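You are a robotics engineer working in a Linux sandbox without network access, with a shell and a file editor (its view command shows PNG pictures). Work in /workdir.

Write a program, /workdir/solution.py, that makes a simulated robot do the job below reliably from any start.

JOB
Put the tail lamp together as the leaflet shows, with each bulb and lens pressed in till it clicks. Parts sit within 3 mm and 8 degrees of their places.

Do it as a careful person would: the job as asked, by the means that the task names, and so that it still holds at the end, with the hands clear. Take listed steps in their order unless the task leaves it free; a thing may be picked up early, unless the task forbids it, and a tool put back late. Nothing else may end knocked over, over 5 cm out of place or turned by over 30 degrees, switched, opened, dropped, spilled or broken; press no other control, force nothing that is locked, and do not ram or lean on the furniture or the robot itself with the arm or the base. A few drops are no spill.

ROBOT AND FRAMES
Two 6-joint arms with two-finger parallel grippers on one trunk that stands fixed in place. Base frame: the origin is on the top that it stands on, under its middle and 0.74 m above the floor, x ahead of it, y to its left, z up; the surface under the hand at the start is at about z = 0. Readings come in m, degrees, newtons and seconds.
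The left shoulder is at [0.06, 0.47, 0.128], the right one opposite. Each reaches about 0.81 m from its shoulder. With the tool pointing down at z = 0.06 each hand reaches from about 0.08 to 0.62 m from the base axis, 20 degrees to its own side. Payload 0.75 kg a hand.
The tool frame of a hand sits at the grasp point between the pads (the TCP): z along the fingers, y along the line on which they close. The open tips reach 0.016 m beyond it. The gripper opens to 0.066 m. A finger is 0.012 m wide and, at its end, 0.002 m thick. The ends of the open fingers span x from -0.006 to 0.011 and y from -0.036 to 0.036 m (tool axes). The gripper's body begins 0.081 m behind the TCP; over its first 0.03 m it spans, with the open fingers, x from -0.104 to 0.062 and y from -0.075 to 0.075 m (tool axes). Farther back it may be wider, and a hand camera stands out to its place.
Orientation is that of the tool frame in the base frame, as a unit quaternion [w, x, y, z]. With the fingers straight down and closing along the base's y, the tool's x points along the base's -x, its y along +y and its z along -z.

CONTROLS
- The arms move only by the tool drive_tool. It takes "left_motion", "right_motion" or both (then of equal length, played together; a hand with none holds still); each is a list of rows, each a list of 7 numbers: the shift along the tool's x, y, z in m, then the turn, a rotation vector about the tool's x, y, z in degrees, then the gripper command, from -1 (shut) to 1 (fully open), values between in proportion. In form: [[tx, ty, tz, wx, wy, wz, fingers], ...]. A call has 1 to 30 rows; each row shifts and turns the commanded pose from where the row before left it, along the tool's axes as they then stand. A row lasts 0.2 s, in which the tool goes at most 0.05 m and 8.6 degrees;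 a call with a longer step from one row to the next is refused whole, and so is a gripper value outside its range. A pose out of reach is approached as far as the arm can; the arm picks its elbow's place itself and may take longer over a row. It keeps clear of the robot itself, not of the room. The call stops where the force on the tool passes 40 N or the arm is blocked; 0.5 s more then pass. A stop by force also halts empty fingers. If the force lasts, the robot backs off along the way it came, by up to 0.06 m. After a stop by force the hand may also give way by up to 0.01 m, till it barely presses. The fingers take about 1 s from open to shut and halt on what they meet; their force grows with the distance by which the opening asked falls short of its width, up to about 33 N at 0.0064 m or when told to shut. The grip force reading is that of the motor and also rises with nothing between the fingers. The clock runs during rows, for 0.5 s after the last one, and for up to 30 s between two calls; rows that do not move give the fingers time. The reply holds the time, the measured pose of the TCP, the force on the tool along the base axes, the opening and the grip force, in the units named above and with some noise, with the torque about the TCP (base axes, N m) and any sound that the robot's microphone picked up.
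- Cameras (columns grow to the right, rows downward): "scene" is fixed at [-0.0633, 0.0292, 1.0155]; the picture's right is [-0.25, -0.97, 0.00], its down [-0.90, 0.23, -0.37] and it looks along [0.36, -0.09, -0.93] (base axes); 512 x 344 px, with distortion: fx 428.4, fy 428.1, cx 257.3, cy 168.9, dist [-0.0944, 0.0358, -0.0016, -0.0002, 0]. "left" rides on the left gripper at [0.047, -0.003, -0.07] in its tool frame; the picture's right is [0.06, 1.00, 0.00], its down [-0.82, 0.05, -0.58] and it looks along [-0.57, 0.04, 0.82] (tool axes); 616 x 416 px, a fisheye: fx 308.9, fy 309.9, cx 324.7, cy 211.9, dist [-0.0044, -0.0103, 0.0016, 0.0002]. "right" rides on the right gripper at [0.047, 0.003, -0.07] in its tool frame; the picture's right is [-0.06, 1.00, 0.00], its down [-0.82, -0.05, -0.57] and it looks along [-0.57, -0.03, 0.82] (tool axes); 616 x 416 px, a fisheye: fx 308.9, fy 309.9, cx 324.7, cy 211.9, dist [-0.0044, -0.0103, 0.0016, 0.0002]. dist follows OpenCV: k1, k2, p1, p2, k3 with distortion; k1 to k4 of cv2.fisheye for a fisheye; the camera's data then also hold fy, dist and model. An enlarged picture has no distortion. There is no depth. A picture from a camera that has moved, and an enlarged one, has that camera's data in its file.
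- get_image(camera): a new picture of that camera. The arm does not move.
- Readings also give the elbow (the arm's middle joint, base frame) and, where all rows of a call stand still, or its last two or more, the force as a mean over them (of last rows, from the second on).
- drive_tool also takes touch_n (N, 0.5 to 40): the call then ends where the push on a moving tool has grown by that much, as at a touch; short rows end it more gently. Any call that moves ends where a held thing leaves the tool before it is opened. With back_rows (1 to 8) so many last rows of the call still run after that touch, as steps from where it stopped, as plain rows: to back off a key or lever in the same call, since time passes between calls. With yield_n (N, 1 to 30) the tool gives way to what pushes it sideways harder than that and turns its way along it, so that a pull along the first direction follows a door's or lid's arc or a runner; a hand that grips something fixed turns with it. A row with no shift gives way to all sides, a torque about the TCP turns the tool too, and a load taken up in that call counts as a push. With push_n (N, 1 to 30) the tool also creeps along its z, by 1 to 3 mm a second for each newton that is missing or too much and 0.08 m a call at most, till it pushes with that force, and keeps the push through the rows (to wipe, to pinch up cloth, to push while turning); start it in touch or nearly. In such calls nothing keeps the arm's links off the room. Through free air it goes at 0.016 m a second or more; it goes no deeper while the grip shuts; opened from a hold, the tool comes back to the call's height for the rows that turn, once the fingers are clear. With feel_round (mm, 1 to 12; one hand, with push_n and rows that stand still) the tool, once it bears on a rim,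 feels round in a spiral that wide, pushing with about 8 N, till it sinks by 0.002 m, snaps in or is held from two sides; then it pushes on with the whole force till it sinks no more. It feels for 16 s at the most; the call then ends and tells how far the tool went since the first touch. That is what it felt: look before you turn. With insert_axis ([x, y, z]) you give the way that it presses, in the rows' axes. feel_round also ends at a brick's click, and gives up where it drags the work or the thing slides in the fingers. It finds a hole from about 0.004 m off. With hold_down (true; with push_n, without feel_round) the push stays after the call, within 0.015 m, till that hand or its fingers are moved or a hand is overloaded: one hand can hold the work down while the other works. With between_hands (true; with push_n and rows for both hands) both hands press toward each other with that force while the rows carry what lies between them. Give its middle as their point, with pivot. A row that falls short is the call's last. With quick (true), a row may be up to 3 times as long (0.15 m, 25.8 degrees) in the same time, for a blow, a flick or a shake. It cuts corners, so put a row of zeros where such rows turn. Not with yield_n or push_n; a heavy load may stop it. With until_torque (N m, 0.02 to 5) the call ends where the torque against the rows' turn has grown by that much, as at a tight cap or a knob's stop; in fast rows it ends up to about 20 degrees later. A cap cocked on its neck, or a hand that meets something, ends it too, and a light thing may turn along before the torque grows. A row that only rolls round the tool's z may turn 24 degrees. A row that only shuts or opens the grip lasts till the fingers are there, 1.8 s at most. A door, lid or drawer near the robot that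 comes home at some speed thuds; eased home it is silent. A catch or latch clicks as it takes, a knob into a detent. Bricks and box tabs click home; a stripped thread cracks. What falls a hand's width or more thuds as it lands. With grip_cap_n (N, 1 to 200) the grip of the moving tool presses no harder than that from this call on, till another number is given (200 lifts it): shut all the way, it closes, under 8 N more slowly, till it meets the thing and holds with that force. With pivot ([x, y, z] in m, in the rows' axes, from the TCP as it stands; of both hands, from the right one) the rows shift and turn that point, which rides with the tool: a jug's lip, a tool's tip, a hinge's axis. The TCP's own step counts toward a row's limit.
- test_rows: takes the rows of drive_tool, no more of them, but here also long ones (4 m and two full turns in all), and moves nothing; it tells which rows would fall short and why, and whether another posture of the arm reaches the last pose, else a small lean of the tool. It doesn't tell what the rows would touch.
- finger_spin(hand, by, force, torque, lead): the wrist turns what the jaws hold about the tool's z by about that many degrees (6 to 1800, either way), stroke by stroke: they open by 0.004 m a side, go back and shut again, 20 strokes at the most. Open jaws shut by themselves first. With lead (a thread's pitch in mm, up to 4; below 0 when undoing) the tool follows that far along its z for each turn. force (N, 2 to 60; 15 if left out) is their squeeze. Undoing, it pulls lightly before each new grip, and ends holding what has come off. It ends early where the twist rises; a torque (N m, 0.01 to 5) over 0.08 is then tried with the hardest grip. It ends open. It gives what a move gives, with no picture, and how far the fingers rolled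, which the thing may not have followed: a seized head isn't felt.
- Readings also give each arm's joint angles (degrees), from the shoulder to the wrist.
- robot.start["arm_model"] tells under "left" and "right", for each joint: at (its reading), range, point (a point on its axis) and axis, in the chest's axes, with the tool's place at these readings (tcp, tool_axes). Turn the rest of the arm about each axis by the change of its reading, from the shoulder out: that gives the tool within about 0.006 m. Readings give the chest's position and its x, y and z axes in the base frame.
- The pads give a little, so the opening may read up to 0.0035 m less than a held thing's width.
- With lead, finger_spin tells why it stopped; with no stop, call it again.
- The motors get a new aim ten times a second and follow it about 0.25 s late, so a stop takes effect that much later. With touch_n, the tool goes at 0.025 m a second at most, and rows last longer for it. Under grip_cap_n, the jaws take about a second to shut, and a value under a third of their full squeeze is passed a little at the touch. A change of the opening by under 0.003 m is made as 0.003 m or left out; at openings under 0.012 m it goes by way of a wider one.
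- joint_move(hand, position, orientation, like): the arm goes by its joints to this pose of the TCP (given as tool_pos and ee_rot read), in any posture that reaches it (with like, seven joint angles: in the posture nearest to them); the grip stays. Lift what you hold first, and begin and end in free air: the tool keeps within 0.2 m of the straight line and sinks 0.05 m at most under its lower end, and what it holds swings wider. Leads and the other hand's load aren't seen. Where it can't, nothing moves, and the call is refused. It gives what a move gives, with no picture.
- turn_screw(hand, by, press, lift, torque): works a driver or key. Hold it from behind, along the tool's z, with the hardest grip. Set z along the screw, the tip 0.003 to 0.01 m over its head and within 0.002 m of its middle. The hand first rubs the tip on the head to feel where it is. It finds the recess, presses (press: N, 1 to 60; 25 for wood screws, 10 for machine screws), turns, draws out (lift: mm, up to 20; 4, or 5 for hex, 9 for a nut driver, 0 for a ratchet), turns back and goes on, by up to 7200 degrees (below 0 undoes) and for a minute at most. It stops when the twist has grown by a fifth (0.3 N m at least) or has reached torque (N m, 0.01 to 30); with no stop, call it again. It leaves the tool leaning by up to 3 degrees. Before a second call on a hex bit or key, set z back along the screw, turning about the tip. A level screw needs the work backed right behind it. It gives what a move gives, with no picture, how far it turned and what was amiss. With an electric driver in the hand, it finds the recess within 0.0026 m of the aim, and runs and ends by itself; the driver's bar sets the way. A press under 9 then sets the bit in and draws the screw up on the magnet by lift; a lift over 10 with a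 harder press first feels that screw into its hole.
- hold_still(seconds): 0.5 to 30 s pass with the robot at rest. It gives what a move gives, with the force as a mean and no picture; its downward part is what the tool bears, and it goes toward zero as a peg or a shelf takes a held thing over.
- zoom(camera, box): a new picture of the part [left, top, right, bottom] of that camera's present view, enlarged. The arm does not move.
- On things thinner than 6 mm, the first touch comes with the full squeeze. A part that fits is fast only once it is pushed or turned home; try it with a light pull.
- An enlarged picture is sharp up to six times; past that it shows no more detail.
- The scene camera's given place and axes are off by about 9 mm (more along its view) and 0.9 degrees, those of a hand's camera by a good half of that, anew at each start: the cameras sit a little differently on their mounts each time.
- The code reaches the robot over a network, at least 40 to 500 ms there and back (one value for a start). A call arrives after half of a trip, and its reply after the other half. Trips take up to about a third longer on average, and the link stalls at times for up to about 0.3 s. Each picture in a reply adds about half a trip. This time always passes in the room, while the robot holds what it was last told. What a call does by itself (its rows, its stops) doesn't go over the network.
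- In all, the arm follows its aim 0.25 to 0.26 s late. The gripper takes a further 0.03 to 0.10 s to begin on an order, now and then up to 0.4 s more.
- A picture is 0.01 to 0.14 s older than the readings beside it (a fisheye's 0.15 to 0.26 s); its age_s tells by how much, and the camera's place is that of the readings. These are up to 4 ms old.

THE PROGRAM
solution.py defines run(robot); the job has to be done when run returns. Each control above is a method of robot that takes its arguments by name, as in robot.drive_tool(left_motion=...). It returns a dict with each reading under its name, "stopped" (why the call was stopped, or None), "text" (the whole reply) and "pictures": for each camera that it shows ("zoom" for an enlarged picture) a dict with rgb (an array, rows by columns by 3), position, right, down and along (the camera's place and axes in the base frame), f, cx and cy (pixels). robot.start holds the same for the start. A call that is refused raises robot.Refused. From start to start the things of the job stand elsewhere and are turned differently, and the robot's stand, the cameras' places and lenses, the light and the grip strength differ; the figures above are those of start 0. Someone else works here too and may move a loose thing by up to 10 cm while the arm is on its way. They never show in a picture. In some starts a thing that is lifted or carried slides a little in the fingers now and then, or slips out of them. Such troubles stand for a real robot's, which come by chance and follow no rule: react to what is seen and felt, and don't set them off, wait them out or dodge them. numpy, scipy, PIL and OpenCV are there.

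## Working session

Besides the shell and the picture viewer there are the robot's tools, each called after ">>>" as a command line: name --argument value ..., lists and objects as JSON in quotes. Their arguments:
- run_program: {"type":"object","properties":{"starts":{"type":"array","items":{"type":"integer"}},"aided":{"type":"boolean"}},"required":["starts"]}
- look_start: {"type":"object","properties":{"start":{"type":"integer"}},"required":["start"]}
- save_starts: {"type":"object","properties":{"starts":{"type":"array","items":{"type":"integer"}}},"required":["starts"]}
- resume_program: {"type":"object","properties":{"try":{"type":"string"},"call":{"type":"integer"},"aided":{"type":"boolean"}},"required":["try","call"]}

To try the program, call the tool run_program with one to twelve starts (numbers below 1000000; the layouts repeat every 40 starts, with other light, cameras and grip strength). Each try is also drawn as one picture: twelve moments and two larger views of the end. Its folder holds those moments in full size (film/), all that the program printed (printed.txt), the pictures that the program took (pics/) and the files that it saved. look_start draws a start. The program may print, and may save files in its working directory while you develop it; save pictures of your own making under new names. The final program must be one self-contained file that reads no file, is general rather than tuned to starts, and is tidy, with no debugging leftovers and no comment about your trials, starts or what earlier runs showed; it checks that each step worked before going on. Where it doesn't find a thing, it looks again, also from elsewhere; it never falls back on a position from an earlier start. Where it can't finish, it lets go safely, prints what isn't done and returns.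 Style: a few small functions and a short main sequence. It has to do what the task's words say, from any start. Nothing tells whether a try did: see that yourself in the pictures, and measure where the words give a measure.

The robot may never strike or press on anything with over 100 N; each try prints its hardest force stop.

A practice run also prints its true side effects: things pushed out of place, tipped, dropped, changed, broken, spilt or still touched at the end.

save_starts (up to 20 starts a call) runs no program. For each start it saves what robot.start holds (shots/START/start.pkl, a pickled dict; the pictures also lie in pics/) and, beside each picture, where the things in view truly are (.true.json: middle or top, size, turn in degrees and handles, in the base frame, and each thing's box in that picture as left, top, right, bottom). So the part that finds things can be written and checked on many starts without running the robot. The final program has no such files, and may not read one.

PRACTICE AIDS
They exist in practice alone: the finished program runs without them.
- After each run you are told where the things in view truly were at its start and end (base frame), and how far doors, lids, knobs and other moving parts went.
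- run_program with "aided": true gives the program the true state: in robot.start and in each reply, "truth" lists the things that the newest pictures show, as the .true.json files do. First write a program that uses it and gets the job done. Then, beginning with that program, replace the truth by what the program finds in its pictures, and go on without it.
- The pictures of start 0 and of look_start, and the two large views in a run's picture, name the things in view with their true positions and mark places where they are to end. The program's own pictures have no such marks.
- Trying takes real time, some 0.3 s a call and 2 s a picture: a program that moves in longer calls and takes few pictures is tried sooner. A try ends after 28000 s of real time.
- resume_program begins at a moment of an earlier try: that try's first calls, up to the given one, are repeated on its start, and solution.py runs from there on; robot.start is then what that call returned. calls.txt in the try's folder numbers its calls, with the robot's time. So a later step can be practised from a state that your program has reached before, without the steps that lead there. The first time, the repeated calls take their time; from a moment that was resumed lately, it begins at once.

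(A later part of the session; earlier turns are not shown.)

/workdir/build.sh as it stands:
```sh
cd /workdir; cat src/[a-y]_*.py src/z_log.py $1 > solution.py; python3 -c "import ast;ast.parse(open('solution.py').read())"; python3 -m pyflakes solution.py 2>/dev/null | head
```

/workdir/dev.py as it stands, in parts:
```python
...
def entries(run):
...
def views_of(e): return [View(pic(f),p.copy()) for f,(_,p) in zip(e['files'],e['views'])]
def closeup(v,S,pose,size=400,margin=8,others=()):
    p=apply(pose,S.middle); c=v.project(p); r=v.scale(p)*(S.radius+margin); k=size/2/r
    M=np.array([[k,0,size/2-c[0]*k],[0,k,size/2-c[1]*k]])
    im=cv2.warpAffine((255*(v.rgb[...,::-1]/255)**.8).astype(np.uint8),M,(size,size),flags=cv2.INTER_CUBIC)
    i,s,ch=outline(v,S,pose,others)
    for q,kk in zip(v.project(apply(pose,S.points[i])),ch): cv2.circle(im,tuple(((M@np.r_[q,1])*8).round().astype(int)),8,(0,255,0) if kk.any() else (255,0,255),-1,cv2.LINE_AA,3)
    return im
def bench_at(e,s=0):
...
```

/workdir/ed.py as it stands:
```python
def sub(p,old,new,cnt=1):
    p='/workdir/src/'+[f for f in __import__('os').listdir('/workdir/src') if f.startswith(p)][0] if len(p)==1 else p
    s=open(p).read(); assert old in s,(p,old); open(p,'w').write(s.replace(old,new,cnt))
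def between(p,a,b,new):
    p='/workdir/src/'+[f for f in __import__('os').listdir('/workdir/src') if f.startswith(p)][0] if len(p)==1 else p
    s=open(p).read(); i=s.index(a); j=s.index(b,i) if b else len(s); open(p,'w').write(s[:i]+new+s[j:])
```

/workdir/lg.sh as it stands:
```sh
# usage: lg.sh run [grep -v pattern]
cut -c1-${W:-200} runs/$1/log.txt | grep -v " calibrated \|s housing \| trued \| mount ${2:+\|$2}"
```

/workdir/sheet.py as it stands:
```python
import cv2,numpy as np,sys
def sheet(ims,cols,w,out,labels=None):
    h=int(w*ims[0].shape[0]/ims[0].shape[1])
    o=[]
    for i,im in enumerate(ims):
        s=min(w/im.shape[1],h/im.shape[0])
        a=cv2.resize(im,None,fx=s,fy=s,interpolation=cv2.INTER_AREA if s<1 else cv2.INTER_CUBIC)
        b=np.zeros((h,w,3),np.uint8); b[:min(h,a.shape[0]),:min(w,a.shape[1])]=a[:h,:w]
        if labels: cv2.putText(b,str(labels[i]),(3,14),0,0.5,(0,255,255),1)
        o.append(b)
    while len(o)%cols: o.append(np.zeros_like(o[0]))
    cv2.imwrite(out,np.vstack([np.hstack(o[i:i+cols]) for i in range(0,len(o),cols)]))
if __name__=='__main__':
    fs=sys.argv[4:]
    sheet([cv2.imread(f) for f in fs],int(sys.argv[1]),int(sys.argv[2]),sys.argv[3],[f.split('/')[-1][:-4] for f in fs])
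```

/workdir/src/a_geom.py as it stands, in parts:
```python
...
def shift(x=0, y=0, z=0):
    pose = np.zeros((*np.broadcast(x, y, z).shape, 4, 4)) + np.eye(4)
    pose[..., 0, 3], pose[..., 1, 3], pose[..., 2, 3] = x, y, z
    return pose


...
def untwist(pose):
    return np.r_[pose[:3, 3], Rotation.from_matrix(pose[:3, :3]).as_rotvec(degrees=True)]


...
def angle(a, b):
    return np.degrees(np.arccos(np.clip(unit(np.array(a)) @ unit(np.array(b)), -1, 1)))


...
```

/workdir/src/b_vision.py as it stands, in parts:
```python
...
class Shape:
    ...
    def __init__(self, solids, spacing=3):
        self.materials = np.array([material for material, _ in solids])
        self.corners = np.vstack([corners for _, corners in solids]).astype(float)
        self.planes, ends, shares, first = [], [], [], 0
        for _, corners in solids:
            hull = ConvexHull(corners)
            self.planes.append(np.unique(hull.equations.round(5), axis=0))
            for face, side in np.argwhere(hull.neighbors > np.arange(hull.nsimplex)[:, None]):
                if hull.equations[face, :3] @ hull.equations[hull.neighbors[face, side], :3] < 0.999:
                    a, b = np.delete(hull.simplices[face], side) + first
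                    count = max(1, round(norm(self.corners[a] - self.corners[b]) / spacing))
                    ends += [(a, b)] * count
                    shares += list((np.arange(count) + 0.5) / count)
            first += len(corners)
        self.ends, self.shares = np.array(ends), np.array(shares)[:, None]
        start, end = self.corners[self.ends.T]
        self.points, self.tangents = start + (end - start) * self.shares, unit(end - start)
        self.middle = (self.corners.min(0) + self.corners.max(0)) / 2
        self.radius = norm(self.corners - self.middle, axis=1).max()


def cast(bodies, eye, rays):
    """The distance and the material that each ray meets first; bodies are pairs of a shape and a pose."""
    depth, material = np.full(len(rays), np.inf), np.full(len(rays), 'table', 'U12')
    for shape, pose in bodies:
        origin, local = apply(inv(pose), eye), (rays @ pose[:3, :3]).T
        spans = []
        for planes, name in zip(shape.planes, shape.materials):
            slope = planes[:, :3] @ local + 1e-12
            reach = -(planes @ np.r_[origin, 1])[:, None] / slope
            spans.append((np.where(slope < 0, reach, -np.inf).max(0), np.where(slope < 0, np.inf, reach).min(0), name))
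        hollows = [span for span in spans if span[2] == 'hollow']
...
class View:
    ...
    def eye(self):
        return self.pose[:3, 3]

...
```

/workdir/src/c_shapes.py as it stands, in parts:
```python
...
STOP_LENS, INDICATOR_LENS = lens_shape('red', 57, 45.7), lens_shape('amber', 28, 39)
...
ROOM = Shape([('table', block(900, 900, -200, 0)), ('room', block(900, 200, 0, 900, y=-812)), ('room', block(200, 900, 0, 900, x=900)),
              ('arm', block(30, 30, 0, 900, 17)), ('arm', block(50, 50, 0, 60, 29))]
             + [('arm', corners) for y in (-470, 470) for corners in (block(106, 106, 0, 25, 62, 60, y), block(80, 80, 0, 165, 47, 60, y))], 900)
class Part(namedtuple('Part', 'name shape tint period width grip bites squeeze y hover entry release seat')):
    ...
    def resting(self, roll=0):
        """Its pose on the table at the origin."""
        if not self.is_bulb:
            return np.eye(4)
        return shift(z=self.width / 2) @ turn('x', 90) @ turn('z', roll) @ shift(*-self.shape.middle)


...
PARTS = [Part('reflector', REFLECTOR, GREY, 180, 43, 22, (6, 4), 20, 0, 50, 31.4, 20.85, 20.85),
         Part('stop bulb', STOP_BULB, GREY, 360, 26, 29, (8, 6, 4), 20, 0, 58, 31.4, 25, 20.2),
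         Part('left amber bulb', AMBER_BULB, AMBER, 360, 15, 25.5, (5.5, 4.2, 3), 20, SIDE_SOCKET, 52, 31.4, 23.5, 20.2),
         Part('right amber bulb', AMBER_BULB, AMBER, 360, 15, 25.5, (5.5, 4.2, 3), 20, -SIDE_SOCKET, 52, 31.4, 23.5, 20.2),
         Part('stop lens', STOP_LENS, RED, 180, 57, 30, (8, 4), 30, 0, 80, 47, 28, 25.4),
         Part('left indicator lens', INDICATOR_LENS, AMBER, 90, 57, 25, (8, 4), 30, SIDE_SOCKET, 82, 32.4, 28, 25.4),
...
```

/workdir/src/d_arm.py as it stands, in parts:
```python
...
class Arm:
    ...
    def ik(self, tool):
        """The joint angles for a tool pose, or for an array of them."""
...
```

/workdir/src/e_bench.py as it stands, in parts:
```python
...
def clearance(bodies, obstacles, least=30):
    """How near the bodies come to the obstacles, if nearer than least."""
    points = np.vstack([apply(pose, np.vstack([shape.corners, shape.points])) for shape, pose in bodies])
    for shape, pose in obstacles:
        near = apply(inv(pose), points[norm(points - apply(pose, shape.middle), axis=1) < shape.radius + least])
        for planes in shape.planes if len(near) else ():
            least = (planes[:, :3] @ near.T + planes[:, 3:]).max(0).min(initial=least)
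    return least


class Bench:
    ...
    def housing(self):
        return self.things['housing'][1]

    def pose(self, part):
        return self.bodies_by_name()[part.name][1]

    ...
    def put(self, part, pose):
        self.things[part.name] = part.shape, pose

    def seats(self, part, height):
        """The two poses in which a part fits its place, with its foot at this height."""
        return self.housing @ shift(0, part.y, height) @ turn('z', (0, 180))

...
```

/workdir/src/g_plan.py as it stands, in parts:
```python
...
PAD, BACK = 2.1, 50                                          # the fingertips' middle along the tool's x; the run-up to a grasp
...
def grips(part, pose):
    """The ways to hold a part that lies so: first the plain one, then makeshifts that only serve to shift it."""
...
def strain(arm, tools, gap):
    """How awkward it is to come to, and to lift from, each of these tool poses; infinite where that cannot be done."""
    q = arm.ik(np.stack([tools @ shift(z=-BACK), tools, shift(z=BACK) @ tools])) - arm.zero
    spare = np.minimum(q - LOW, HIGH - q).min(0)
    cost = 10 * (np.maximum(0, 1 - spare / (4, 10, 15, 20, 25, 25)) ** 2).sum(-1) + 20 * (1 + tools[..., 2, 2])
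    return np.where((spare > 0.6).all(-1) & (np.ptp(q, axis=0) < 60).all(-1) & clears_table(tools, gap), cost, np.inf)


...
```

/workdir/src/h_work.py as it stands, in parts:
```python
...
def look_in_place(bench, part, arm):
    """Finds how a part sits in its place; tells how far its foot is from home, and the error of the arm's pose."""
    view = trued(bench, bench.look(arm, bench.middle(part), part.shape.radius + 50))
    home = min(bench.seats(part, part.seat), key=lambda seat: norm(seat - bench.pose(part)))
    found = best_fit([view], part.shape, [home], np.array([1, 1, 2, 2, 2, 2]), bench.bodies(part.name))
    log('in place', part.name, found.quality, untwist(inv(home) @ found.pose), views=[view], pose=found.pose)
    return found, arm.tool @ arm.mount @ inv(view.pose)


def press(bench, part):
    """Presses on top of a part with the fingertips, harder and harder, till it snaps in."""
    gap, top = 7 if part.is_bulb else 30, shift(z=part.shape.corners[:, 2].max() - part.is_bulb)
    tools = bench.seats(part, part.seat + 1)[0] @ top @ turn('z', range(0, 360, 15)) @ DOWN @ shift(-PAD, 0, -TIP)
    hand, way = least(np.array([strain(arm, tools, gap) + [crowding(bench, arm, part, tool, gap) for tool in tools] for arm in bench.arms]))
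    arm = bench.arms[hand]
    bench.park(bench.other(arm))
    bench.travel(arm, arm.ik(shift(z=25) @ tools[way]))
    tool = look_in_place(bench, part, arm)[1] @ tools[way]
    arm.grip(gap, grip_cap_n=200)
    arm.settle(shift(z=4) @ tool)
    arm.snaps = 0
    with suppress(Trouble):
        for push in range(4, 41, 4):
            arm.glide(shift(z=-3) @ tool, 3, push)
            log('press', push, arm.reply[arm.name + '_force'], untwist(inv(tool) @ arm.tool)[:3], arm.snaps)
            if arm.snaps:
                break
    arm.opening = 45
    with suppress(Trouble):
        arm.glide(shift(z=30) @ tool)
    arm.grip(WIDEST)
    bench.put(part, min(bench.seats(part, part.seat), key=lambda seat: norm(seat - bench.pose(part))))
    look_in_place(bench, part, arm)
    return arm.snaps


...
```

```bash
cd /workdir && W=170 sh lg.sh 019_start6 'spot\|examined' | grep -A12 'in place reflector'; W=200 sh lg.sh 019_start29 | grep -A32 'in place right amber' | tail -29;  W=200 sh lg.sh 019_start2 | grep -B6 -A6 TROUBLE
```

```text
109 245s in place reflector 0.9 [ 0.2  0.3 -0.  -0.  -0.1  0.4] TRUE [315.  29.  33.] -90.0 0 [0.02, 0.046]
115 259s plan stop bulb left False 294.12 1 0 [402.2  32.6  13.5]
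118 270s pregrasp stop bulb 0.89 0.89 [-0.  -0.2 -1.  -0.1  0.   0.1]
122 278s gripped stop bulb 24.8 18.7 [ 0.6 -0.3 -0.3  0.2  0.1  0.1]
135 300s plan stop bulb left False 294.35 4 5 [402.2  32.6  13.5]
138 311s pregrasp stop bulb 0.88 0.86 [ 0.3 -0.5 -0.4 -0.4  0.1 -0.3]
147 325s gripped stop bulb 24.1 19.4 [-1.1 -1.4  3.9  0.5 -0.3  0.2]
158 343s plan stop bulb left False 293.35 1 0 [402.2  32.6  13.5]
161 355s pregrasp stop bulb 0.89 0.86 [ 0.7 -0.6 -0.1 -0.2  0.1 -0.2]
169 367s gripped stop bulb 24.1 19.2 [ 0.4 -0.6 -1.7  0.   0.3  0. ]
181 387s plan stop bulb left False 293.78 1 0 [402.2  32.6  13.5]
184 398s pregrasp stop bulb 0.87 0.87 [ 0.4 -0.3 -0.2 -0.2 -0.1 -0.2]
193 412s gripped stop bulb 24.1 19.1 [-1.5 -2.1  3.9  0.6 -0.4 -0. ]
314 527s pregrasp stop lens 0.9 0.91 [-0.2  1.3 -0.   0.2  0.3 -0. ]
317 532s gripped stop lens 55.9 33.0 [-0.1 -0.2 -0.1 -0.2 -0.  -0.2]
319 536s told drive_tool ['stopped in row 5 (right hand): the held thing left the tool; the commanded pose is now the measured one']
319 536s TROUBLE stop lens stopped in row 5 (right hand): the held thing left the tool; the commanded pose is now the measured one
324 541s spot stop lens [(0.49, 53), (0.12, 94), (0.11, 88)]
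326 543s spot stop lens [(0.47, 53), (0.11, 88), (0.11, 94)]
335 556s spot stop lens [(0.54, 2), (0.14, 109), (0.12, 87)]
336 556s examined stop lens 0.78 [ 371.2 -112.    23.8] [0. 0. 1.] TRUE [ 369. -106.   28.] -130.0 168 [-0.001, 0.057]
336 556s plan stop lens right True 0.0 0 0 [269.3 -21.8  28. ]
339 561s pregrasp stop lens 0.73 0.75 [-1.1 -0.3  1.1 -0.  -0.1  0.1]
348 573s gripped stop lens 59.0 33.0 [-0.3  0.1  0.3 -0.   0.1  0.1]
351 578s measured stop lens 0.59 [ 0.3 -0.7 -0.2 -1.1 -1.3  0.1] [  -2.1    0.9   77.8   -2.5    1.6 -179.6] TRUE [263. -18. 103.] -90.0 168 [0.075, 0.132]
354 581s measured stop lens 0.63 [ 2.   0.3  1.7  1.7 -3.4  0.4] [  -1.9   -0.7   81.2   -5.3   -2.7 -179.5] TRUE [264. -19. 105.] -90.0 170 [0.076, 0.134]
357 584s measured stop lens 0.62 [ 1.1 -2.   0.7 -1.8 -2.4  0.3] [  -1.8    1.7   80.    -4.1    2.7 -179.5] TRUE [264. -20. 103.] -90.0 173 [0.077, 0.13]
360 586s measured stop lens 0.79 [ 1.8 -0.8 -0.2  1.5 -3.1 -0.6] [ -2.4   0.9  78.6   4.9   2.4 179.3] TRUE [264. -20. 102.] -91.0 176 [0.076, 0.128]
362 588s measured stop lens 0.8 [ 0.6 -0.3  0.5  0.3 -0.6 -0. ] [  -0.9    1.3   80.4   -1.3   -0.1 -180. ] TRUE [265. -21. 103.] -90.0 179 [0.079, 0.127]
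369 597s measured stop lens 0.74 [-0.9  0.5  3.7 -0.2  2.  -0.8] [  0.8   3.7  66.9  -4.   -2.8 179.4] TRUE [265. -19.  89.] -90.0 173 [0.061, 0.117]
376 606s measured stop lens 0.84 [-1.  -1.  -1.1 -0.   3.2  0.8] [   2.4    6.    66.     6.4    3.1 -179.1] TRUE [267. -18.  89.] -89.0 175 [0.062, 0.117]
383 615s measured stop lens 0.84 [-1.1 -0.6  0.7  0.1  0.3  0. ] [   3.2    6.1   66.4    1.9    3.  -179.9] TRUE [268. -18.  89.] -90.0 177 [0.063, 0.115]
390 624s measured stop lens 0.75 [-0.8 -0.9 -2.1  0.5  0.7 -0.1] [  3.7   6.   64.1  -2.5  -2.4 179.8] TRUE [268. -19.  89.] -90.0 177 [0.063, 0.115]
391 627s lowered [-3.9, -7.1, 19.9] [ 3.4 12.9 31.9]
392 627s measured stop lens 0.43 [-0.2  0.9  2.8  0.3  0.7 -1.4] [  3.2  11.9  62.6  -3.3  -6.  178.5] TRUE [266. -13.  89.] -92.0 169 [0.054, 0.123]
392 627s TROUBLE stop lens could not see how the stop lens sits in the hand
405 646s spot stop lens [(0.93, 8), (0.16, 121), (0.12, 112)]
406 646s examined stop lens 0.89 [ 373.6 -115.4   21.2] [0. 0. 1.] TRUE [ 371. -111.   23.] -129.0 180 [0.0, 0.046]
406 646s plan stop lens right True 0.0 0 0 [269.3 -21.8  28. ]
409 650s pregrasp stop lens 0.86 0.88 [-0.3 -1.1  0.2  0.4 -0.3  0.1]
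417 662s gripped stop lens 56.2 33.0 [ 1.4 -0.1  0.  -0.   0.3  0. ]
420 666s measured stop lens 0.81 [ 1.4 -1.4 -0.1 -1.4 -0.4  0.7] [  -5.     3.8   79.1   -1.3    1.7 -179.1] TRUE [262. -19. 103.] -89.0 180 [0.08, 0.126]
256 434s pregrasp right amber bulb 0.96 0.91 [-0.2 -0.2  1.1 -0.1  0.  -0.2]
267 449s gripped right amber bulb 13.8 18.2 [ 0.4 -1.6  1.9 -0.1 -0.   0.1]
275 464s spot right amber bulb [(0.88, 3), (0.25, 81), (0.23, 128)]
278 468s examined right amber bulb 0.9 [181.1 141.2   7.4] [0.3 1.  0. ] TRUE [177. 137.   7.] -157.0 90 [-0.002, 0.017]
278 468s plan right amber bulb left True 19.95 39 50 [323.6 -49.4  23.5]
281 476s pregrasp right amber bulb 0.19 0.64 [ 0.1 -0.1 -0.2  0.   0.1 -0.1]
281 476s TROUBLE right amber bulb the right amber bulb is not where it was
286 482s spot right amber bulb [(0.93, 74), (0.27, 127), (0.27, 80)]
288 484s spot right amber bulb [(0.86, 3), (0.26, 144), (0.22, 137)]
291 489s examined right amber bulb 0.91 [160.8  72.1   7.7] [-0.2  1.   0. ] TRUE [155.  69.   8.] 18.0 90 [-0.002, 0.017]
291 489s plan right amber bulb right True 19.06 54 35 [323.6 -49.4  23.5]
295 504s pregrasp right amber bulb 0.88 0.6 [ 0.3  2.5 -4.3  1.1  0.  -0.5]
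304 516s gripped right amber bulb 13.8 19.5 [-1.5  0.3 -0.3 -0.1 -0.3 -0.3]
```

```bash
cd /workdir && cat > t33.py <<'E'
import os; os.environ['PARTS']='a b c d e f g'
from dev import *
L=entries('019_start6')
e=[e for e in L if e['tag'][0]=='plan' and e['tag'][1]=='stop bulb'][0]
b=bench_at(e); part=PARTS[1]
print([a.zero for a in b.arms], b.housing[:2,3], b.things['leaflet'][1][:2,3], untwist(inv(b.housing)@b.things['reflector'][1]))
g=next(grips(part,part.resting(0))); seats=b.seats(part,part.release)
tools=seats[:,None]@g.holds
for a in b.arms:
    s=strain(a,tools,g.gap); print(a.name,np.isfinite(s).sum(),s.size,np.sort(s,None)[:5])
    for idx in zip(*np.unravel_index(np.argsort(s+g.costs,None)[:400:25],s.shape)):
        if np.isinf(s[idx]): break
        t=tools[idx]; path=a.ik(np.array([t @ shift(z=-BACK), t @ shift(z=-BACK / 3), t, shift(z=BACK / 2) @ t]))
        bodies=[x for q in path for x in a.bodies(q,g.gap)]
        print(round(s[idx]),round(angle(t[:3,2],(0,0,-1))),t[:3,2],a.ik(t).round(),{n:round(float(clearance(bodies,[o],6)),1) for n,o in [('room',(ROOM,np.eye(4))),*b.things.items()] if clearance(bodies,[o],6)<6})
E
python3 t33.py
```

```text
[array([ 1.6 ,  0.1 , -0.06, -4.25,  0.87,  1.01]), array([ 2.65,  0.65, -0.45, -5.28, -0.72,  5.21])] [309.99  31.78] [571.9   38.04] [   0.33    0.68   22.87   -0.17    0.14 -179.51]
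left 148 988 [2.84 3.62 3.68 3.69 3.71]
5 35 [ 0.01 -0.57 -0.82] [ 52.  19. 105.  40.  33. 113.] {'reflector': -3.0}
7 50 [-0.08 -0.76 -0.64] [  46.   21.  110.   75.   37. -109.] {'reflector': -3.5}
6 35 [ 0.08 -0.57 -0.82] [ 54.  17. 107.  35.  28. 124.] {'reflector': -1.0}
9 55 [-0.09 -0.81 -0.57] [  45.   21.  113.   85.   40. -119.] {'reflector': -1.2}
8 35 [ 0.15 -0.55 -0.82] [ 56.  16. 109.  28.  24. 137.] {'reflector': -1.0}
13 40 [ 0.16 -0.62 -0.77] [ 55.  16. 113.  45.  19. 121.] {'reflector': -1.1}
right 147 988 [2.68 3.62 3.62 3.62 3.62]
4 35 [-0.01  0.57 -0.82] [ 57.  28.  91.  33.  36. 123.] {'reflector': -3.0}
9 50 [-0.01  0.77 -0.64] [ 54.  26. 101.  73.  29. -96.] {'reflector': -2.4}
12 65 [-0.01  0.91 -0.42] [  51.   29.  108.  111.   38. -135.] {'housing': 2.2, 'reflector': -1.9}
13 55 [ 0.09  0.81 -0.57] [  55.   25.  106.   97.   23. -115.] {'reflector': -2.9}
12 65 [-0.12  0.9  -0.42] [  49.   30.  104.  100.   44. -129.] {'housing': 1.7, 'reflector': -1.1}
20 80 [-0.01  0.98 -0.17] [  49.   34.  111.  128.   56. -154.] {'room': 5.1, 'housing': -4.3, 'reflector': -0.7}
```

```bash
cd /workdir && cat > t33.py <<'E'
import os; os.environ['PARTS']='a b c d e f g'
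from dev import *
L=entries('019_start29')
ims=[]
for e in L:
    n=int(e['line'].split()[0])
    if e['tag'][0] in('examined','pregrasp','measured') and e['tag'][1]=='stop lens' and n in range(300,425):
        if e['tag'][0]=='measured' and n not in (351,420): continue
        im=closeup(views_of(e)[0],STOP_LENS,e['pose'],380); cv2.putText(im,e['line'][:30],(5,15),0,.5,(255,255,255)); ims.append(im)
print(len(ims))
while len(ims)%4: ims.append(ims[0]*0)
cv2.imwrite('v/a.png',np.vstack([np.hstack(ims[i:i+4]) for i in range(0,len(ims),4)]))
for e in L:
    if int(e['line'].split()[0]) in range(316,321): print(e['line'], e.get('read'), e.get('goal'))
E
python3 t33.py
```

```text
8
316 moved [  44.13    8.87  117.35   -2.04   52.5  -126.38] [  44.03    8.75  117.54   -1.92   52.42 -126.5 ]
317 532s gripped stop lens 55.9 33.0 [-0.1 -0.2 -0.1 -0.2 -0.  -0.2] None None
318 moved [  44.13    3.5   113.06   -1.98   62.51 -126.71] [  44.11    3.79  113.04   -2.01   62.06 -126.55]
319 536s told drive_tool ['stopped in row 5 (right hand): the held thing left the tool; the commanded pose is now the measured one'] None None
319 536s TROUBLE stop lens stopped in row 5 (right hand): the held thing left the tool; the commanded pose is now the measured one None None
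```

View /workdir/v/a.png

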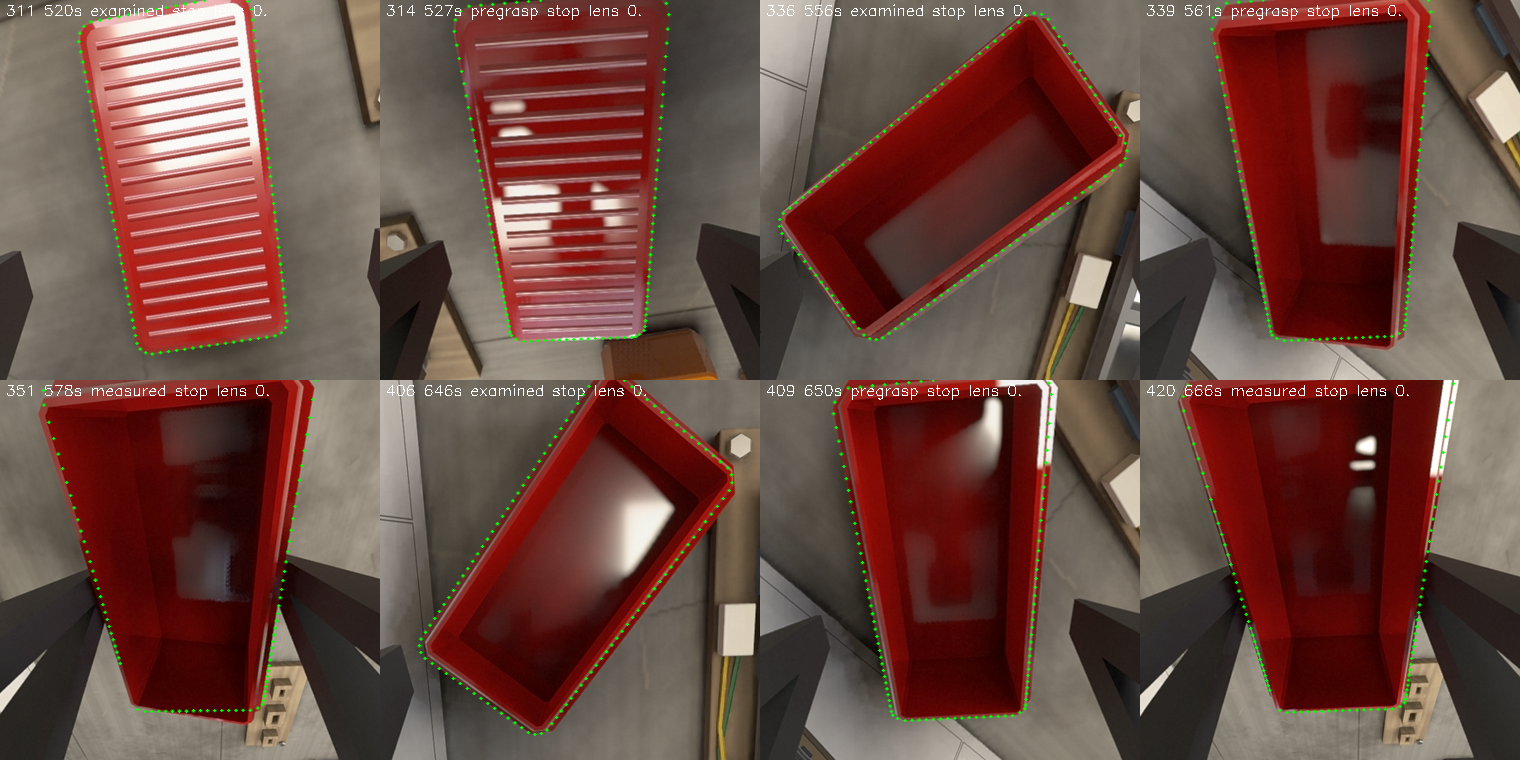

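```bash
cd /workdir && python3 - <<'E'
from ed import *
sub('b',"""        self.radius = norm(self.corners - self.middle, axis=1).max()
""","""        self.radius = norm(self.corners - self.middle, axis=1).max()

    def distance(self, points):
        \"\"\"About how far each point is from the shape, whose hollows count as open at the top.\"\"\"
        solid, hollow = np.inf, -np.inf
        for planes, material in zip(self.planes, self.materials):
            gaps = planes[:, :3] @ points.T + planes[:, 3:]
            if material == 'hollow':
                hollow = np.maximum(hollow, -gaps[planes[:, 2] < 0.99].max(0))
            else:
                solid = np.minimum(solid, gaps.max(0))
        return np.maximum(solid, hollow)
""")
sub('e',"""        for planes in shape.planes if len(near) else ():
            least = (planes[:, :3] @ near.T + planes[:, 3:]).max(0).min(initial=least)
""","""        if len(near):
            least = shape.distance(near).min(initial=least)
""")
sub('c',"28, 25.4)","27.3, 26.2)",3)
sub('h',"""    return found, arm.tool""","""    bench.put(part, home)
    return found, arm.tool""")
sub('h',"""    bench.put(part, min(bench.seats(part, part.seat), key=lambda seat: norm(seat - bench.pose(part))))
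""","")
E
sh build.sh
```

```text
(no output)
```

>>> run_program --starts '[0,3,4,5,6,7,8,9,10,11,12,13]' --aided true

```text
start 0: the program ran to its end; ended at 963 s after 477 calls; force stops 0; side effects: none; picture: runs/020_start0/film.png
truly, at the start (base frame, m): lamp reflector middle [0.437, 0.269, 0.013], turned -179.0 degrees; stop bulb middle [0.346, 0.402, 0.013], turned 33.0 degrees; amber bulb middle [0.362, 0.114, 0.018], turned 89.0 degrees; amber bulb middle [0.202, 0.365, 0.008], turned -26.0 degrees; stop lens middle [0.403, -0.166, 0.023], turned 73.0 degrees; indicator lens middle [0.284, -0.21, 0.02], turned 115.0 degrees; indicator lens middle [0.218, -0.321, 0.02], turned 151.0 degrees; leaflet middle [0.569, 0.014, 0.133], turned -91.0 degrees
truly, at the end (base frame, m): lamp reflector middle [0.315, 0.03, 0.033], turned 88.0 degrees; stop bulb middle [0.315, 0.03, 0.043], turned 89.0 degrees; amber bulb middle [0.315, -0.058, 0.039], turned 90.0 degrees; amber bulb middle [0.315, 0.118, 0.039], turned 90.0 degrees; stop lens middle [0.315, 0.03, 0.049], turned 90.0 degrees; indicator lens middle [0.315, 0.118, 0.046], turned 90.0 degrees; indicator lens middle [0.315, -0.058, 0.046], turned 90.0 degrees

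start 3: the program ran to its end; ended at 535 s after 311 calls; force stops 0; side effects: none; picture: runs/020_start3/film.png
truly, at the start (base frame, m): lamp reflector middle [0.322, 0.253, 0.013], turned -108.0 degrees; stop bulb middle [0.119, 0.071, 0.013], turned -80.0 degrees; amber bulb middle [0.117, 0.315, 0.008], turned -167.0 degrees; amber bulb middle [0.38, 0.039, 0.008], turned -137.0 degrees; stop lens middle [0.131, -0.113, 0.023], turned 82.0 degrees; indicator lens middle [0.318, -0.264, 0.02], turned 22.0 degrees; indicator lens middle [0.185, -0.362, 0.02], turned -116.0 degrees; leaflet middle [0.528, -0.009, 0.133], turned -89.0 degrees
truly, at the end (base frame, m): lamp reflector middle [0.265, -0.02, 0.033], turned 87.0 degrees; stop bulb middle [0.265, -0.02, 0.043], turned 90.0 degrees; amber bulb middle [0.117, 0.315, 0.008], turned -167.0 degrees; amber bulb middle [0.38, 0.039, 0.008], turned -137.0 degrees; stop lens middle [0.131, -0.113, 0.023], turned 82.0 degrees; indicator lens middle [0.318, -0.264, 0.02], turned 22.0 degrees; indicator lens middle [0.185, -0.362, 0.02], turned -116.0 degrees
199 377s TROUBLE left amber bulb a pose was out of reach
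214 398s TROUBLE left amber bulb a pose was out of reach
229 419s TROUBLE left amber bulb a pose was out of reach
244 441s TROUBLE left amber bulb a pose was out of reach
261 464s TROUBLE left amber bulb a pose was out of reach
276 485s TROUBLE left amber bulb a pose was out of reach
291 506s TROUBLE left amber bulb a pose was out of reach
306 527s TROUBLE left amber bulb a pose was out of reach
Not done: left amber bulb, right amber bulb, stop lens, left indicator lens, right indicator lens (could not put the left amber bulb in).

start 4: the program ran to its end; ended at 894 s after 571 calls; force stops 0; side effects: none; picture: runs/020_start4/film.png
truly, at the start (base frame, m): lamp reflector middle [0.303, 0.197, 0.013], turned -91.0 degrees; stop bulb middle [0.186, 0.281, 0.013], turned 17.0 degrees; amber bulb middle [0.186, 0.189, 0.008], turned 39.0 degrees; amber bulb middle [0.231, 0.177, 0.008], turned 125.0 degrees; stop lens middle [0.261, -0.309, 0.023], turned 133.0 degrees; indicator lens middle [0.036, -0.161, 0.02], turned -20.0 degrees; indicator lens middle [0.14, -0.298, 0.02], turned -167.0 degrees; leaflet middle [0.471, -0.014, 0.133], turned -93.0 degrees
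truly, at the end (base frame, m): lamp reflector middle [0.215, -0.02, 0.033], turned 88.0 degrees; stop bulb middle [0.215, -0.02, 0.043], turned -90.0 degrees; amber bulb middle [0.215, 0.068, 0.039], turned 90.0 degrees; amber bulb middle [0.215, -0.108, 0.039], turned -90.0 degrees; stop lens middle [0.215, -0.02, 0.049], turned 90.0 degrees; indicator lens middle [0.215, 0.068, 0.046], turned -90.0 degrees; indicator lens middle [0.215, -0.108, 0.046], turned 90.0 degrees

start 5: the program ran to its end; ended at 868 s after 559 calls; force stops 1, the hardest at 43 N; side effects: none; picture: runs/020_start5/film.png
truly, at the start (base frame, m): lamp reflector middle [0.416, 0.255, 0.013], turned 90.0 degrees; stop bulb middle [0.198, 0.369, 0.014], turned 61.0 degrees; amber bulb middle [0.399, 0.375, 0.008], turned 126.0 degrees; amber bulb middle [0.346, 0.25, 0.008], turned 154.0 degrees; stop lens middle [0.3, -0.248, 0.023], turned -122.0 degrees; indicator lens middle [0.416, -0.162, 0.02], turned -155.0 degrees; indicator lens middle [0.082, -0.244, 0.02], turned -179.0 degrees; leaflet middle [0.571, 0.051, 0.133], turned -90.0 degrees
truly, at the end (base frame, m): lamp reflector middle [0.315, 0.03, 0.033], turned -89.0 degrees; stop bulb middle [0.315, 0.03, 0.043], turned 90.0 degrees; amber bulb middle [0.315, 0.118, 0.039], turned 90.0 degrees; amber bulb middle [0.3, -0.062, 0.027], turned -161.0 degrees; stop lens middle [0.315, 0.03, 0.049], turned -90.0 degrees; indicator lens middle [0.315, 0.118, 0.046], turned -90.0 degrees; indicator lens middle [0.315, -0.058, 0.046], turned 90.0 degrees
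365 609s NO SNAP right amber bulb

start 6: the program ran to its end; ended at 1011 s after 598 calls; force stops 0; side effects: none; picture: runs/020_start6/film.png
truly, at the start (base frame, m): lamp reflector middle [0.404, -0.013, 0.013], turned 151.0 degrees; stop bulb middle [0.15, 0.165, 0.013], turned 176.0 degrees; amber bulb middle [0.336, 0.317, 0.008], turned 126.0 degrees; amber bulb middle [0.364, 0.212, 0.008], turned 16.0 degrees; stop lens middle [0.12, -0.066, 0.023], turned -114.0 degrees; indicator lens middle [0.273, -0.278, 0.02], turned 162.0 degrees; indicator lens middle [0.403, -0.243, 0.02], turned 160.0 degrees; leaflet middle [0.576, 0.036, 0.133], turned -89.0 degrees
truly, at the end (base frame, m): lamp reflector middle [0.315, 0.03, 0.033], turned -90.0 degrees; stop bulb middle [0.315, 0.03, 0.043], turned 90.0 degrees; amber bulb middle [0.315, 0.118, 0.039], turned 95.0 degrees; amber bulb middle [0.315, -0.058, 0.039], turned 90.0 degrees; stop lens middle [0.315, 0.03, 0.049], turned -90.0 degrees; indicator lens middle [0.315, -0.058, 0.046], turned 90.0 degrees; indicator lens middle [0.315, 0.118, 0.046], turned -90.0 degrees
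379 640s TROUBLE right amber bulb the right amber bulb did not go in

start 7: the program ran to its end; ended at 872 s after 492 calls; force stops 0; side effects: none; picture: runs/020_start7/film.png
truly, at the start (base frame, m): lamp reflector middle [0.38, 0.308, 0.013], turned -46.0 degrees; stop bulb middle [0.124, -0.101, 0.013], turned -167.0 degrees; amber bulb middle [0.212, 0.381, 0.008], turned -23.0 degrees; amber bulb middle [0.085, -0.004, 0.008], turned 50.0 degrees; stop lens middle [0.242, -0.254, 0.023], turned 59.0 degrees; indicator lens middle [0.24, -0.448, 0.02], turned 87.0 degrees; indicator lens middle [0.006, -0.173, 0.02], turned -63.0 degrees; leaflet middle [0.507, -0.04, 0.133], turned -87.0 degrees
truly, at the end (base frame, m): lamp reflector middle [0.265, -0.019, 0.033], turned -90.0 degrees; amber bulb middle [0.265, 0.068, 0.039], turned 89.0 degrees; stop lens middle [0.265, -0.02, 0.049], turned 90.0 degrees; indicator lens middle [0.265, -0.108, 0.046], turned 90.0 degrees; indicator lens middle [0.265, 0.068, 0.046], turned -90.0 degrees
179 378s NO SNAP stop bulb

start 8: the program ran to its end; ended at 401 s after 238 calls; force stops 0; side effects: none; picture: runs/020_start8/film.png
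truly, at the start (base frame, m): lamp reflector middle [0.238, 0.452, 0.013], turned 158.0 degrees; stop bulb middle [0.337, 0.262, 0.013], turned 104.0 degrees; amber bulb middle [0.358, 0.19, 0.008], turned 148.0 degrees; amber bulb middle [0.494, 0.222, 0.008], turned -22.0 degrees; stop lens middle [0.12, -0.119, 0.023], turned -139.0 degrees; indicator lens middle [0.091, -0.264, 0.02], turned 75.0 degrees; indicator lens middle [0.278, -0.3, 0.02], turned 142.0 degrees; leaflet middle [0.54, -0.05, 0.133], turned -102.0 degrees
truly, at the end (base frame, m): lamp reflector middle [0.315, 0.03, 0.033], turned 91.0 degrees; stop bulb middle [0.337, 0.262, 0.013], turned 104.0 degrees; amber bulb middle [0.439, 0.162, 0.008], turned 61.0 degrees; amber bulb middle [0.494, 0.222, 0.008], turned -22.0 degrees; stop lens middle [0.12, -0.119, 0.023], turned -139.0 degrees; indicator lens middle [0.091, -0.264, 0.02], turned 75.0 degrees; indicator lens middle [0.278, -0.3, 0.02], turned 142.0 degrees
126 249s TROUBLE reflector stopped in row 3 (left hand): the held thing left the tool; the commanded pose is now the measured one
169 298s TROUBLE reflector found no way to take hold of the reflector
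177 315s TROUBLE reflector the reflector is not where it was
219 364s TROUBLE reflector found no way to take hold of the reflector
235 394s TROUBLE reflector the fingers do not hold the reflector
Not done: reflector, stop bulb, left amber bulb, right amber bulb, stop lens, left indicator lens, right indicator lens (stopped in row 7 (left hand): the held thing left the tool; the commanded pose is now the measured one).

start 9: the program ran to its end; ended at 1134 s after 565 calls; force stops 0; side effects: none; picture: runs/020_start9/film.png
truly, at the start (base frame, m): lamp reflector middle [0.304, 0.209, 0.013], turned 35.0 degrees; stop bulb middle [0.368, -0.031, 0.013], turned 30.0 degrees; amber bulb middle [0.204, 0.168, 0.015], turned -126.0 degrees; amber bulb middle [0.214, 0.102, 0.018], turned 68.0 degrees; stop lens middle [0.296, -0.252, 0.023], turned -87.0 degrees; indicator lens middle [0.043, -0.15, 0.02], turned -120.0 degrees; indicator lens middle [0.181, -0.224, 0.02], turned 86.0 degrees; leaflet middle [0.533, -0.023, 0.133], turned -90.0 degrees
truly, at the end (base frame, m): lamp reflector middle [0.265, -0.02, 0.033], turned -89.0 degrees; stop bulb middle [0.265, -0.02, 0.043], turned -90.0 degrees; amber bulb middle [0.265, 0.068, 0.039], turned -90.0 degrees; amber bulb middle [0.265, -0.108, 0.039], turned 90.0 degrees; stop lens middle [0.265, -0.02, 0.049], turned -90.0 degrees; indicator lens middle [0.265, 0.068, 0.046], turned 90.0 degrees; indicator lens middle [0.265, -0.108, 0.046], turned 90.0 degrees
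94 258s TROUBLE reflector the reflector is not where it was

start 10: the program ran to its end; ended at 957 s after 625 calls; force stops 1, the hardest at 42 N; side effects: none; picture: runs/020_start10/film.png
truly, at the start (base frame, m): lamp reflector middle [0.37, 0.295, 0.013], turned -40.0 degrees; stop bulb middle [0.072, 0.106, 0.013], turned 152.0 degrees; amber bulb middle [0.193, 0.06, 0.008], turned 114.0 degrees; amber bulb middle [0.265, 0.356, 0.008], turned 80.0 degrees; stop lens middle [0.337, -0.192, 0.023], turned 29.0 degrees; indicator lens middle [0.128, -0.025, 0.02], turned -85.0 degrees; indicator lens middle [0.056, -0.264, 0.02], turned -178.0 degrees; leaflet middle [0.576, 0.111, 0.133], turned -92.0 degrees
truly, at the end (base frame, m): lamp reflector middle [0.315, 0.029, 0.033], turned -90.0 degrees; stop bulb middle [0.315, 0.03, 0.043], turned 90.0 degrees; amber bulb middle [0.315, -0.058, 0.039], turned -88.0 degrees; amber bulb middle [0.315, 0.118, 0.039], turned 91.0 degrees; stop lens middle [0.315, 0.03, 0.049], turned 90.0 degrees; indicator lens middle [0.315, 0.118, 0.046], turned 90.0 degrees; indicator lens middle [0.315, -0.058, 0.046], turned 90.0 degrees; leaflet middle [0.576, 0.111, 0.133], turned -92.0 degrees
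224 395s TROUBLE left amber bulb stopped in row 3 (left hand): the force on the tool passed its limit at 42 N (the readings are from after the stop); the commanded pose is now the measured one

start 11: the program ran to its end; ended at 777 s after 483 calls; force stops 0; side effects: none; picture: runs/020_start11/film.png
truly, at the start (base frame, m): lamp reflector middle [0.436, 0.283, 0.013], turned 154.0 degrees; stop bulb middle [0.093, 0.219, 0.013], turned -45.0 degrees; amber bulb middle [0.413, 0.012, 0.008], turned 170.0 degrees; amber bulb middle [0.305, 0.267, 0.008], turned 97.0 degrees; stop lens middle [0.367, -0.207, 0.023], turned 126.0 degrees; indicator lens middle [0.099, -0.148, 0.02], turned 1.0 degrees; indicator lens middle [0.184, -0.273, 0.02], turned 158.0 degrees; leaflet middle [0.571, 0.012, 0.133], turned -92.0 degrees
truly, at the end (base frame, m): lamp reflector middle [0.315, 0.03, 0.033], turned 90.0 degrees; stop bulb middle [0.315, 0.03, 0.043], turned 89.0 degrees; amber bulb middle [0.315, -0.058, 0.039], turned -89.0 degrees; amber bulb middle [0.315, 0.118, 0.039], turned 90.0 degrees; stop lens middle [0.315, 0.03, 0.049], turned -90.0 degrees; indicator lens middle [0.315, 0.118, 0.046], turned -90.0 degrees; indicator lens middle [0.315, -0.058, 0.046], turned 90.0 degrees

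start 12: the program ran to its end; ended at 1309 s after 806 calls; force stops 0; side effects: none; picture: runs/020_start12/film.png
truly, at the start (base frame, m): lamp reflector middle [0.026, 0.178, 0.013], turned -54.0 degrees; stop bulb middle [0.424, 0.056, 0.013], turned -41.0 degrees; amber bulb middle [0.405, -0.114, 0.008], turned 23.0 degrees; stop lens middle [0.332, -0.296, 0.023], turned 24.0 degrees; indicator lens middle [0.128, -0.15, 0.02], turned -59.0 degrees; indicator lens middle [0.299, -0.186, 0.02], turned 19.0 degrees; leaflet middle [0.574, 0.03, 0.133], turned -90.0 degrees
truly, at the end (base frame, m): lamp reflector middle [0.315, 0.031, 0.033], turned 90.0 degrees; stop bulb middle [0.315, 0.03, 0.043], turned 90.0 degrees; amber bulb middle [0.315, -0.058, 0.039], turned -90.0 degrees; stop lens middle [0.315, 0.03, 0.049], turned 90.0 degrees; indicator lens middle [0.315, 0.118, 0.046], turned -90.0 degrees; indicator lens middle [0.315, -0.058, 0.046], turned 90.0 degrees
200 424s TROUBLE left amber bulb the left amber bulb is not where it was
467 826s TROUBLE stop lens the stop lens did not go in
603 1007s TROUBLE stop lens the stop lens did not go in

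start 13: the program ran to its end; ended at 1063 s after 681 calls; force stops 0; side effects: none; picture: runs/020_start13/film.png
truly, at the start (base frame, m): lamp reflector middle [0.31, 0.312, 0.013], turned 107.0 degrees; stop bulb middle [0.112, 0.274, 0.013], turned 83.0 degrees; amber bulb middle [0.316, 0.221, 0.008], turned -66.0 degrees; amber bulb middle [0.254, 0.037, 0.01], turned -117.0 degrees; stop lens middle [0.131, -0.049, 0.023], turned -138.0 degrees; indicator lens middle [0.406, 0.039, 0.02], turned 116.0 degrees; indicator lens middle [0.18, -0.299, 0.02], turned -125.0 degrees; leaflet middle [0.569, -0.004, 0.133], turned -87.0 degrees
truly, at the end (base frame, m): lamp reflector middle [0.321, 0.03, 0.038], turned 90.0 degrees; stop bulb middle [0.112, 0.274, 0.013], turned 83.0 degrees; amber bulb middle [0.316, 0.221, 0.008], turned -66.0 degrees; amber bulb middle [0.254, 0.037, 0.01], turned -117.0 degrees; stop lens middle [0.131, -0.049, 0.023], turned -138.0 degrees; indicator lens middle [0.406, 0.039, 0.02], turned 116.0 degrees; indicator lens middle [0.18, -0.299, 0.02], turned -125.0 degrees
112 221s TROUBLE reflector stopped in row 4 (left hand): the held thing left the tool; the commanded pose is now the measured one
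191 333s TROUBLE reflector did not find the reflector
269 445s TROUBLE reflector did not find the reflector
347 556s TROUBLE reflector did not find the reflector
433 696s TROUBLE reflector did not find the reflector
512 809s TROUBLE reflector did not find the reflector
595 943s TROUBLE reflector did not find the reflector
678 1058s TROUBLE reflector did not find the reflector
Not done: reflector, stop bulb, left amber bulb, right amber bulb, stop lens, left indicator lens, right indicator lens (could not put the reflector in).
```

```bash
cd /workdir && W=250 sh lg.sh 020_start3 'spot' | grep -B5 -A1 -m1 TROUBLE; echo; W=170 sh lg.sh 020_start5 'spot' | grep -B34 -m1 'NO SNAP'; echo;  W=170 sh lg.sh 020_start7 'spot\|measured' | grep -B16 -m1 'NO SNAP'
```

```text
188 358s in place stop bulb 0.91 [ 0.6  0.3 -0.6  0.4  0.5  0.4] TRUE [265. -20.  43.] 90.0 0 [0.02, 0.066]
193 366s examined left amber bulb 0.94 [119.9 316.8   7.1] [0. 1. 0.] TRUE [117. 315.   8.] -167.0 90 [0.0, 0.015]
193 366s plan left amber bulb left True 20.25 25 65 [268.5  69.9  23.5]
196 372s pregrasp left amber bulb 0.96 0.92 [ 0.6  0.2  0.6  0.1  0.  -0.3]
199 377s told drive_tool ["left hand out of reach, approached as far as the arm can: row 2 (row 2: the arm would meet the robot's body; short by 0.008 m and 0.0 degrees)"]
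199 377s TROUBLE left amber bulb a pose was out of reach
208 387s examined left amber bulb 0.93 [119.9 317.8   6.6] [-0.  1.  0.] TRUE [117. 315.   8.] -167.0 90 [0.0, 0.015]

261 486s measured right amber bulb 0.92 [ 0.   2.5 -0.6  4.7 -0.3  0.5] [   0.1  -91.    51.9   -0.1   -7.4 -179.1] TRUE [312. -63.  79.] -89.0 3 [0.059, 0.098]
265 490s measured right amber bulb 0.9 [-0.3 -0.9 -1.8  1.3 -1.   2.7] [  -0.   -86.3   50.9   -1.2   -2.1 -176.9] TRUE [311. -61.  79.] -89.0 6 [0.059, 0.099]
272 498s measured right amber bulb 0.89 [-1.5 -0.3  0.3 -0.1  2.4 -2. ] [  1.6 -88.1  35.9  -3.8  -0.1 177.8] TRUE [310. -63.  64.] -92.0 7 [0.043, 0.084]
279 506s measured right amber bulb 0.9 [ 1.5  0.4  0.2 -1.7 -2.  -2.6] [ -0.7 -89.   35.4   3.1  -2.5 177. ] TRUE [311. -65.  63.] -91.0 6 [0.044, 0.083]
283 510s measured right amber bulb 0.91 [-1.4 -0.7  0.1  0.2  2.4  0.2] [   1.7  -87.2   36.     3.7   -0.2 -179.7] TRUE [311. -63.  64.] -88.0 6 [0.044, 0.084]
290 518s measured right amber bulb 0.88 [-1.  -0.3  0.6 -1.1  2.2 -1.8] [  1.4 -87.3  37.   -3.8  -1.9 178.2] TRUE [311. -63.  64.] -88.0 5 [0.045, 0.084]
291 520s lowered [-1.9, 0.9, -1.2] [-3.  -0.7 -4.9]
292 520s measured right amber bulb 0.92 [-0.3 -1.   1.8 -3.7  2.   1. ] [  -2.7  -87.8   20.4    2.5    4.6 -178.5] TRUE [308. -63.  46.] -86.0 3 [0.027, 0.066]
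299 528s measured right amber bulb 0.89 [-0.5 -0.9  0.5 -2.5  1.3 -0.4] [  0.4 -87.   36.5  -2.2  -3.7 179.7] TRUE [311. -62.  62.] -87.0 3 [0.043, 0.082]
305 535s measured right amber bulb 0.92 [ 0.4  1.2  0.6 -0.9  0.9 -0.9] [ -1.  -88.9  36.2  -1.1  -1.6 179.2] TRUE [312. -62.  62.] -87.0 5 [0.042, 0.082]
310 540s measured right amber bulb 0.9 [-0.4 -1.4 -0.3 -0.6 -0.2  3.1] [   0.1  -86.7   35.1   -0.2    0.6 -176.7] TRUE [313. -61.  61.] -86.0 7 [0.041, 0.081]
317 548s measured right amber bulb 0.92 [-0.9  0.7  1.3 -0.3  2.   0.4] [   1.3  -88.7   37.3    3.3    0.7 -179.7] TRUE [312. -62.  62.] -89.0 7 [0.042, 0.082]
318 550s lowered [0.5, 0.7, -3.3] [-1.2 -0.2 -4.1]
319 550s measured right amber bulb 0.93 [ 1.4  1.2  0.1  2.4 -3.  -1.6] [ -2.6 -89.4  19.5   5.2   3.8 178.1] TRUE [311. -61.  44.] -90.0 10 [0.024, 0.065]
325 557s measured right amber bulb 0.9 [-0.8 -1.7 -1.5 -3.   1.2 -2.7] [  2.1 -86.3  34.   -1.6  -4.6 177. ] TRUE [313. -60.  60.] -88.0 6 [0.04, 0.08]
332 565s measured right amber bulb 0.93 [ 1.3  1.2  1.4  2.4 -1.9  1.2] [  -0.1  -88.3   37.7   -2.6   -3.8 -178.4] TRUE [313. -61.  62.] -85.0 8 [0.042, 0.083]
337 570s measured right amber bulb 0.92 [-0.5 -1.3  0.9 -2.8  0.8  2.2] [   1.2  -86.7   35.9    1.3    4.1 -177.6] TRUE [313. -61.  60.] -86.0 5 [0.04, 0.08]
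342 576s measured right amber bulb 0.94 [ 1.1  0.2 -1.3  1.5 -1.3  3.4] [   0.2  -88.6   33.8   -1.8   -2.6 -176.5] TRUE [313. -61.  59.] -89.0 8 [0.039, 0.08]
343 578s lowered [-1.0, -2.5, 0.8] [-2.9 -0.3 -4.3]
344 578s measured right amber bulb 0.92 [-0.8  0.8 -0.6  1.8 -0.5  1.4] [  -2.   -89.2   18.6   -1.5   -3.4 -178.4] TRUE [310. -62.  44.] -92.0 6 [0.024, 0.064]
349 589s in place right amber bulb 0.54 [-0.4  0.1  1.4  0.3 -0.4  0.4] TRUE [310. -64.  39.] -89.0 12 [0.019, 0.059]
353 595s press 4 [-0.5, -0.6, 6.5] [-1.3  0.1  0.4] 0
354 596s press 8 [2.9, 5.1, 8.7] [-2.   1.   0.5] 0
355 598s press 12 [-4.1, -5.1, 10.7] [-0.7 -0.1  0.6] 0
356 599s press 16 [1.0, 1.1, 15.3] [-1.5  1.2  0.8] 0
357 600s press 20 [0.8, 0.5, 18.8] [-1.4  1.   0.9] 0
358 601s press 24 [1.8, 3.2, 23.7] [-0.6  0.   0.7] 0
359 602s press 28 [1.9, 2.0, 26.4] [-1.8  1.1  1. ] 0
360 604s press 32 [0.5, -0.8, 30.8] [-1.  -0.1  1. ] 0
361 605s press 36 [2.7, 3.2, 34.0] [-1.1  0.6  1.2] 0
362 606s told drive_tool ['stops so far: 1, the hardest at 43 N', 'stopped in row 3 (right hand): the force on the tool passed its limit at 43 N (the readings are from af
363 608s told drive_tool ['stops so far: 1, the hardest at 43 N']
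364 609s told drive_tool ['stops so far: 1, the hardest at 43 N']
365 609s in place right amber bulb 0.54 [0.4 0.8 1.1 0.7 0.8 0.5] TRUE [301. -63.  28.] -162.0 90 [0.018, 0.038]
365 609s NO SNAP right amber bulb

170 361s press 16 [-1.1, 2.5, 3.9] [ 1.3  3.2 14.9] 0
171 364s told drive_tool ['head pan, tilt: [-6.1, 66.2]']
171 364s press 20 [-3.3, 9.2, 5.7] [ 1.2  3.1 16.4] 0
172 366s told drive_tool ['head pan, tilt: [-6.1, 66.2]']
172 366s press 24 [5.6, -11.6, 13.9] [ 0.8  3.2 18. ] 0
173 368s told drive_tool ['head pan, tilt: [-6.1, 66.2]']
173 368s press 28 [4.4, -7.6, 14.1] [ 0.8  3.3 18.1] 0
174 370s told drive_tool ['head pan, tilt: [-6.1, 66.2]']
174 370s press 32 [5.3, -10.4, 19.0] [ 0.7  3.2 18.3] 0
175 372s told drive_tool ['head pan, tilt: [-6.1, 66.2]']
175 372s press 36 [3.7, -8.8, 22.4] [ 0.7  3.2 18.4] 0
176 375s told drive_tool ['head pan, tilt: [-6.1, 66.2]']
176 375s press 40 [4.7, -9.6, 27.4] [ 0.8  3.3 18.7] 0
177 377s told drive_tool ['head pan, tilt: [-6.1, 66.2]']
178 378s told drive_tool ['head pan, tilt: [-6.1, 66.2]']
179 378s in place stop bulb 0.69 [ 1.   0.4  1.4  0.3 -1.1 -0.7] TRUE [267.   0.  41.] -37.0 78 [0.018, 0.063]
179 378s NO SNAP stop bulb
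```

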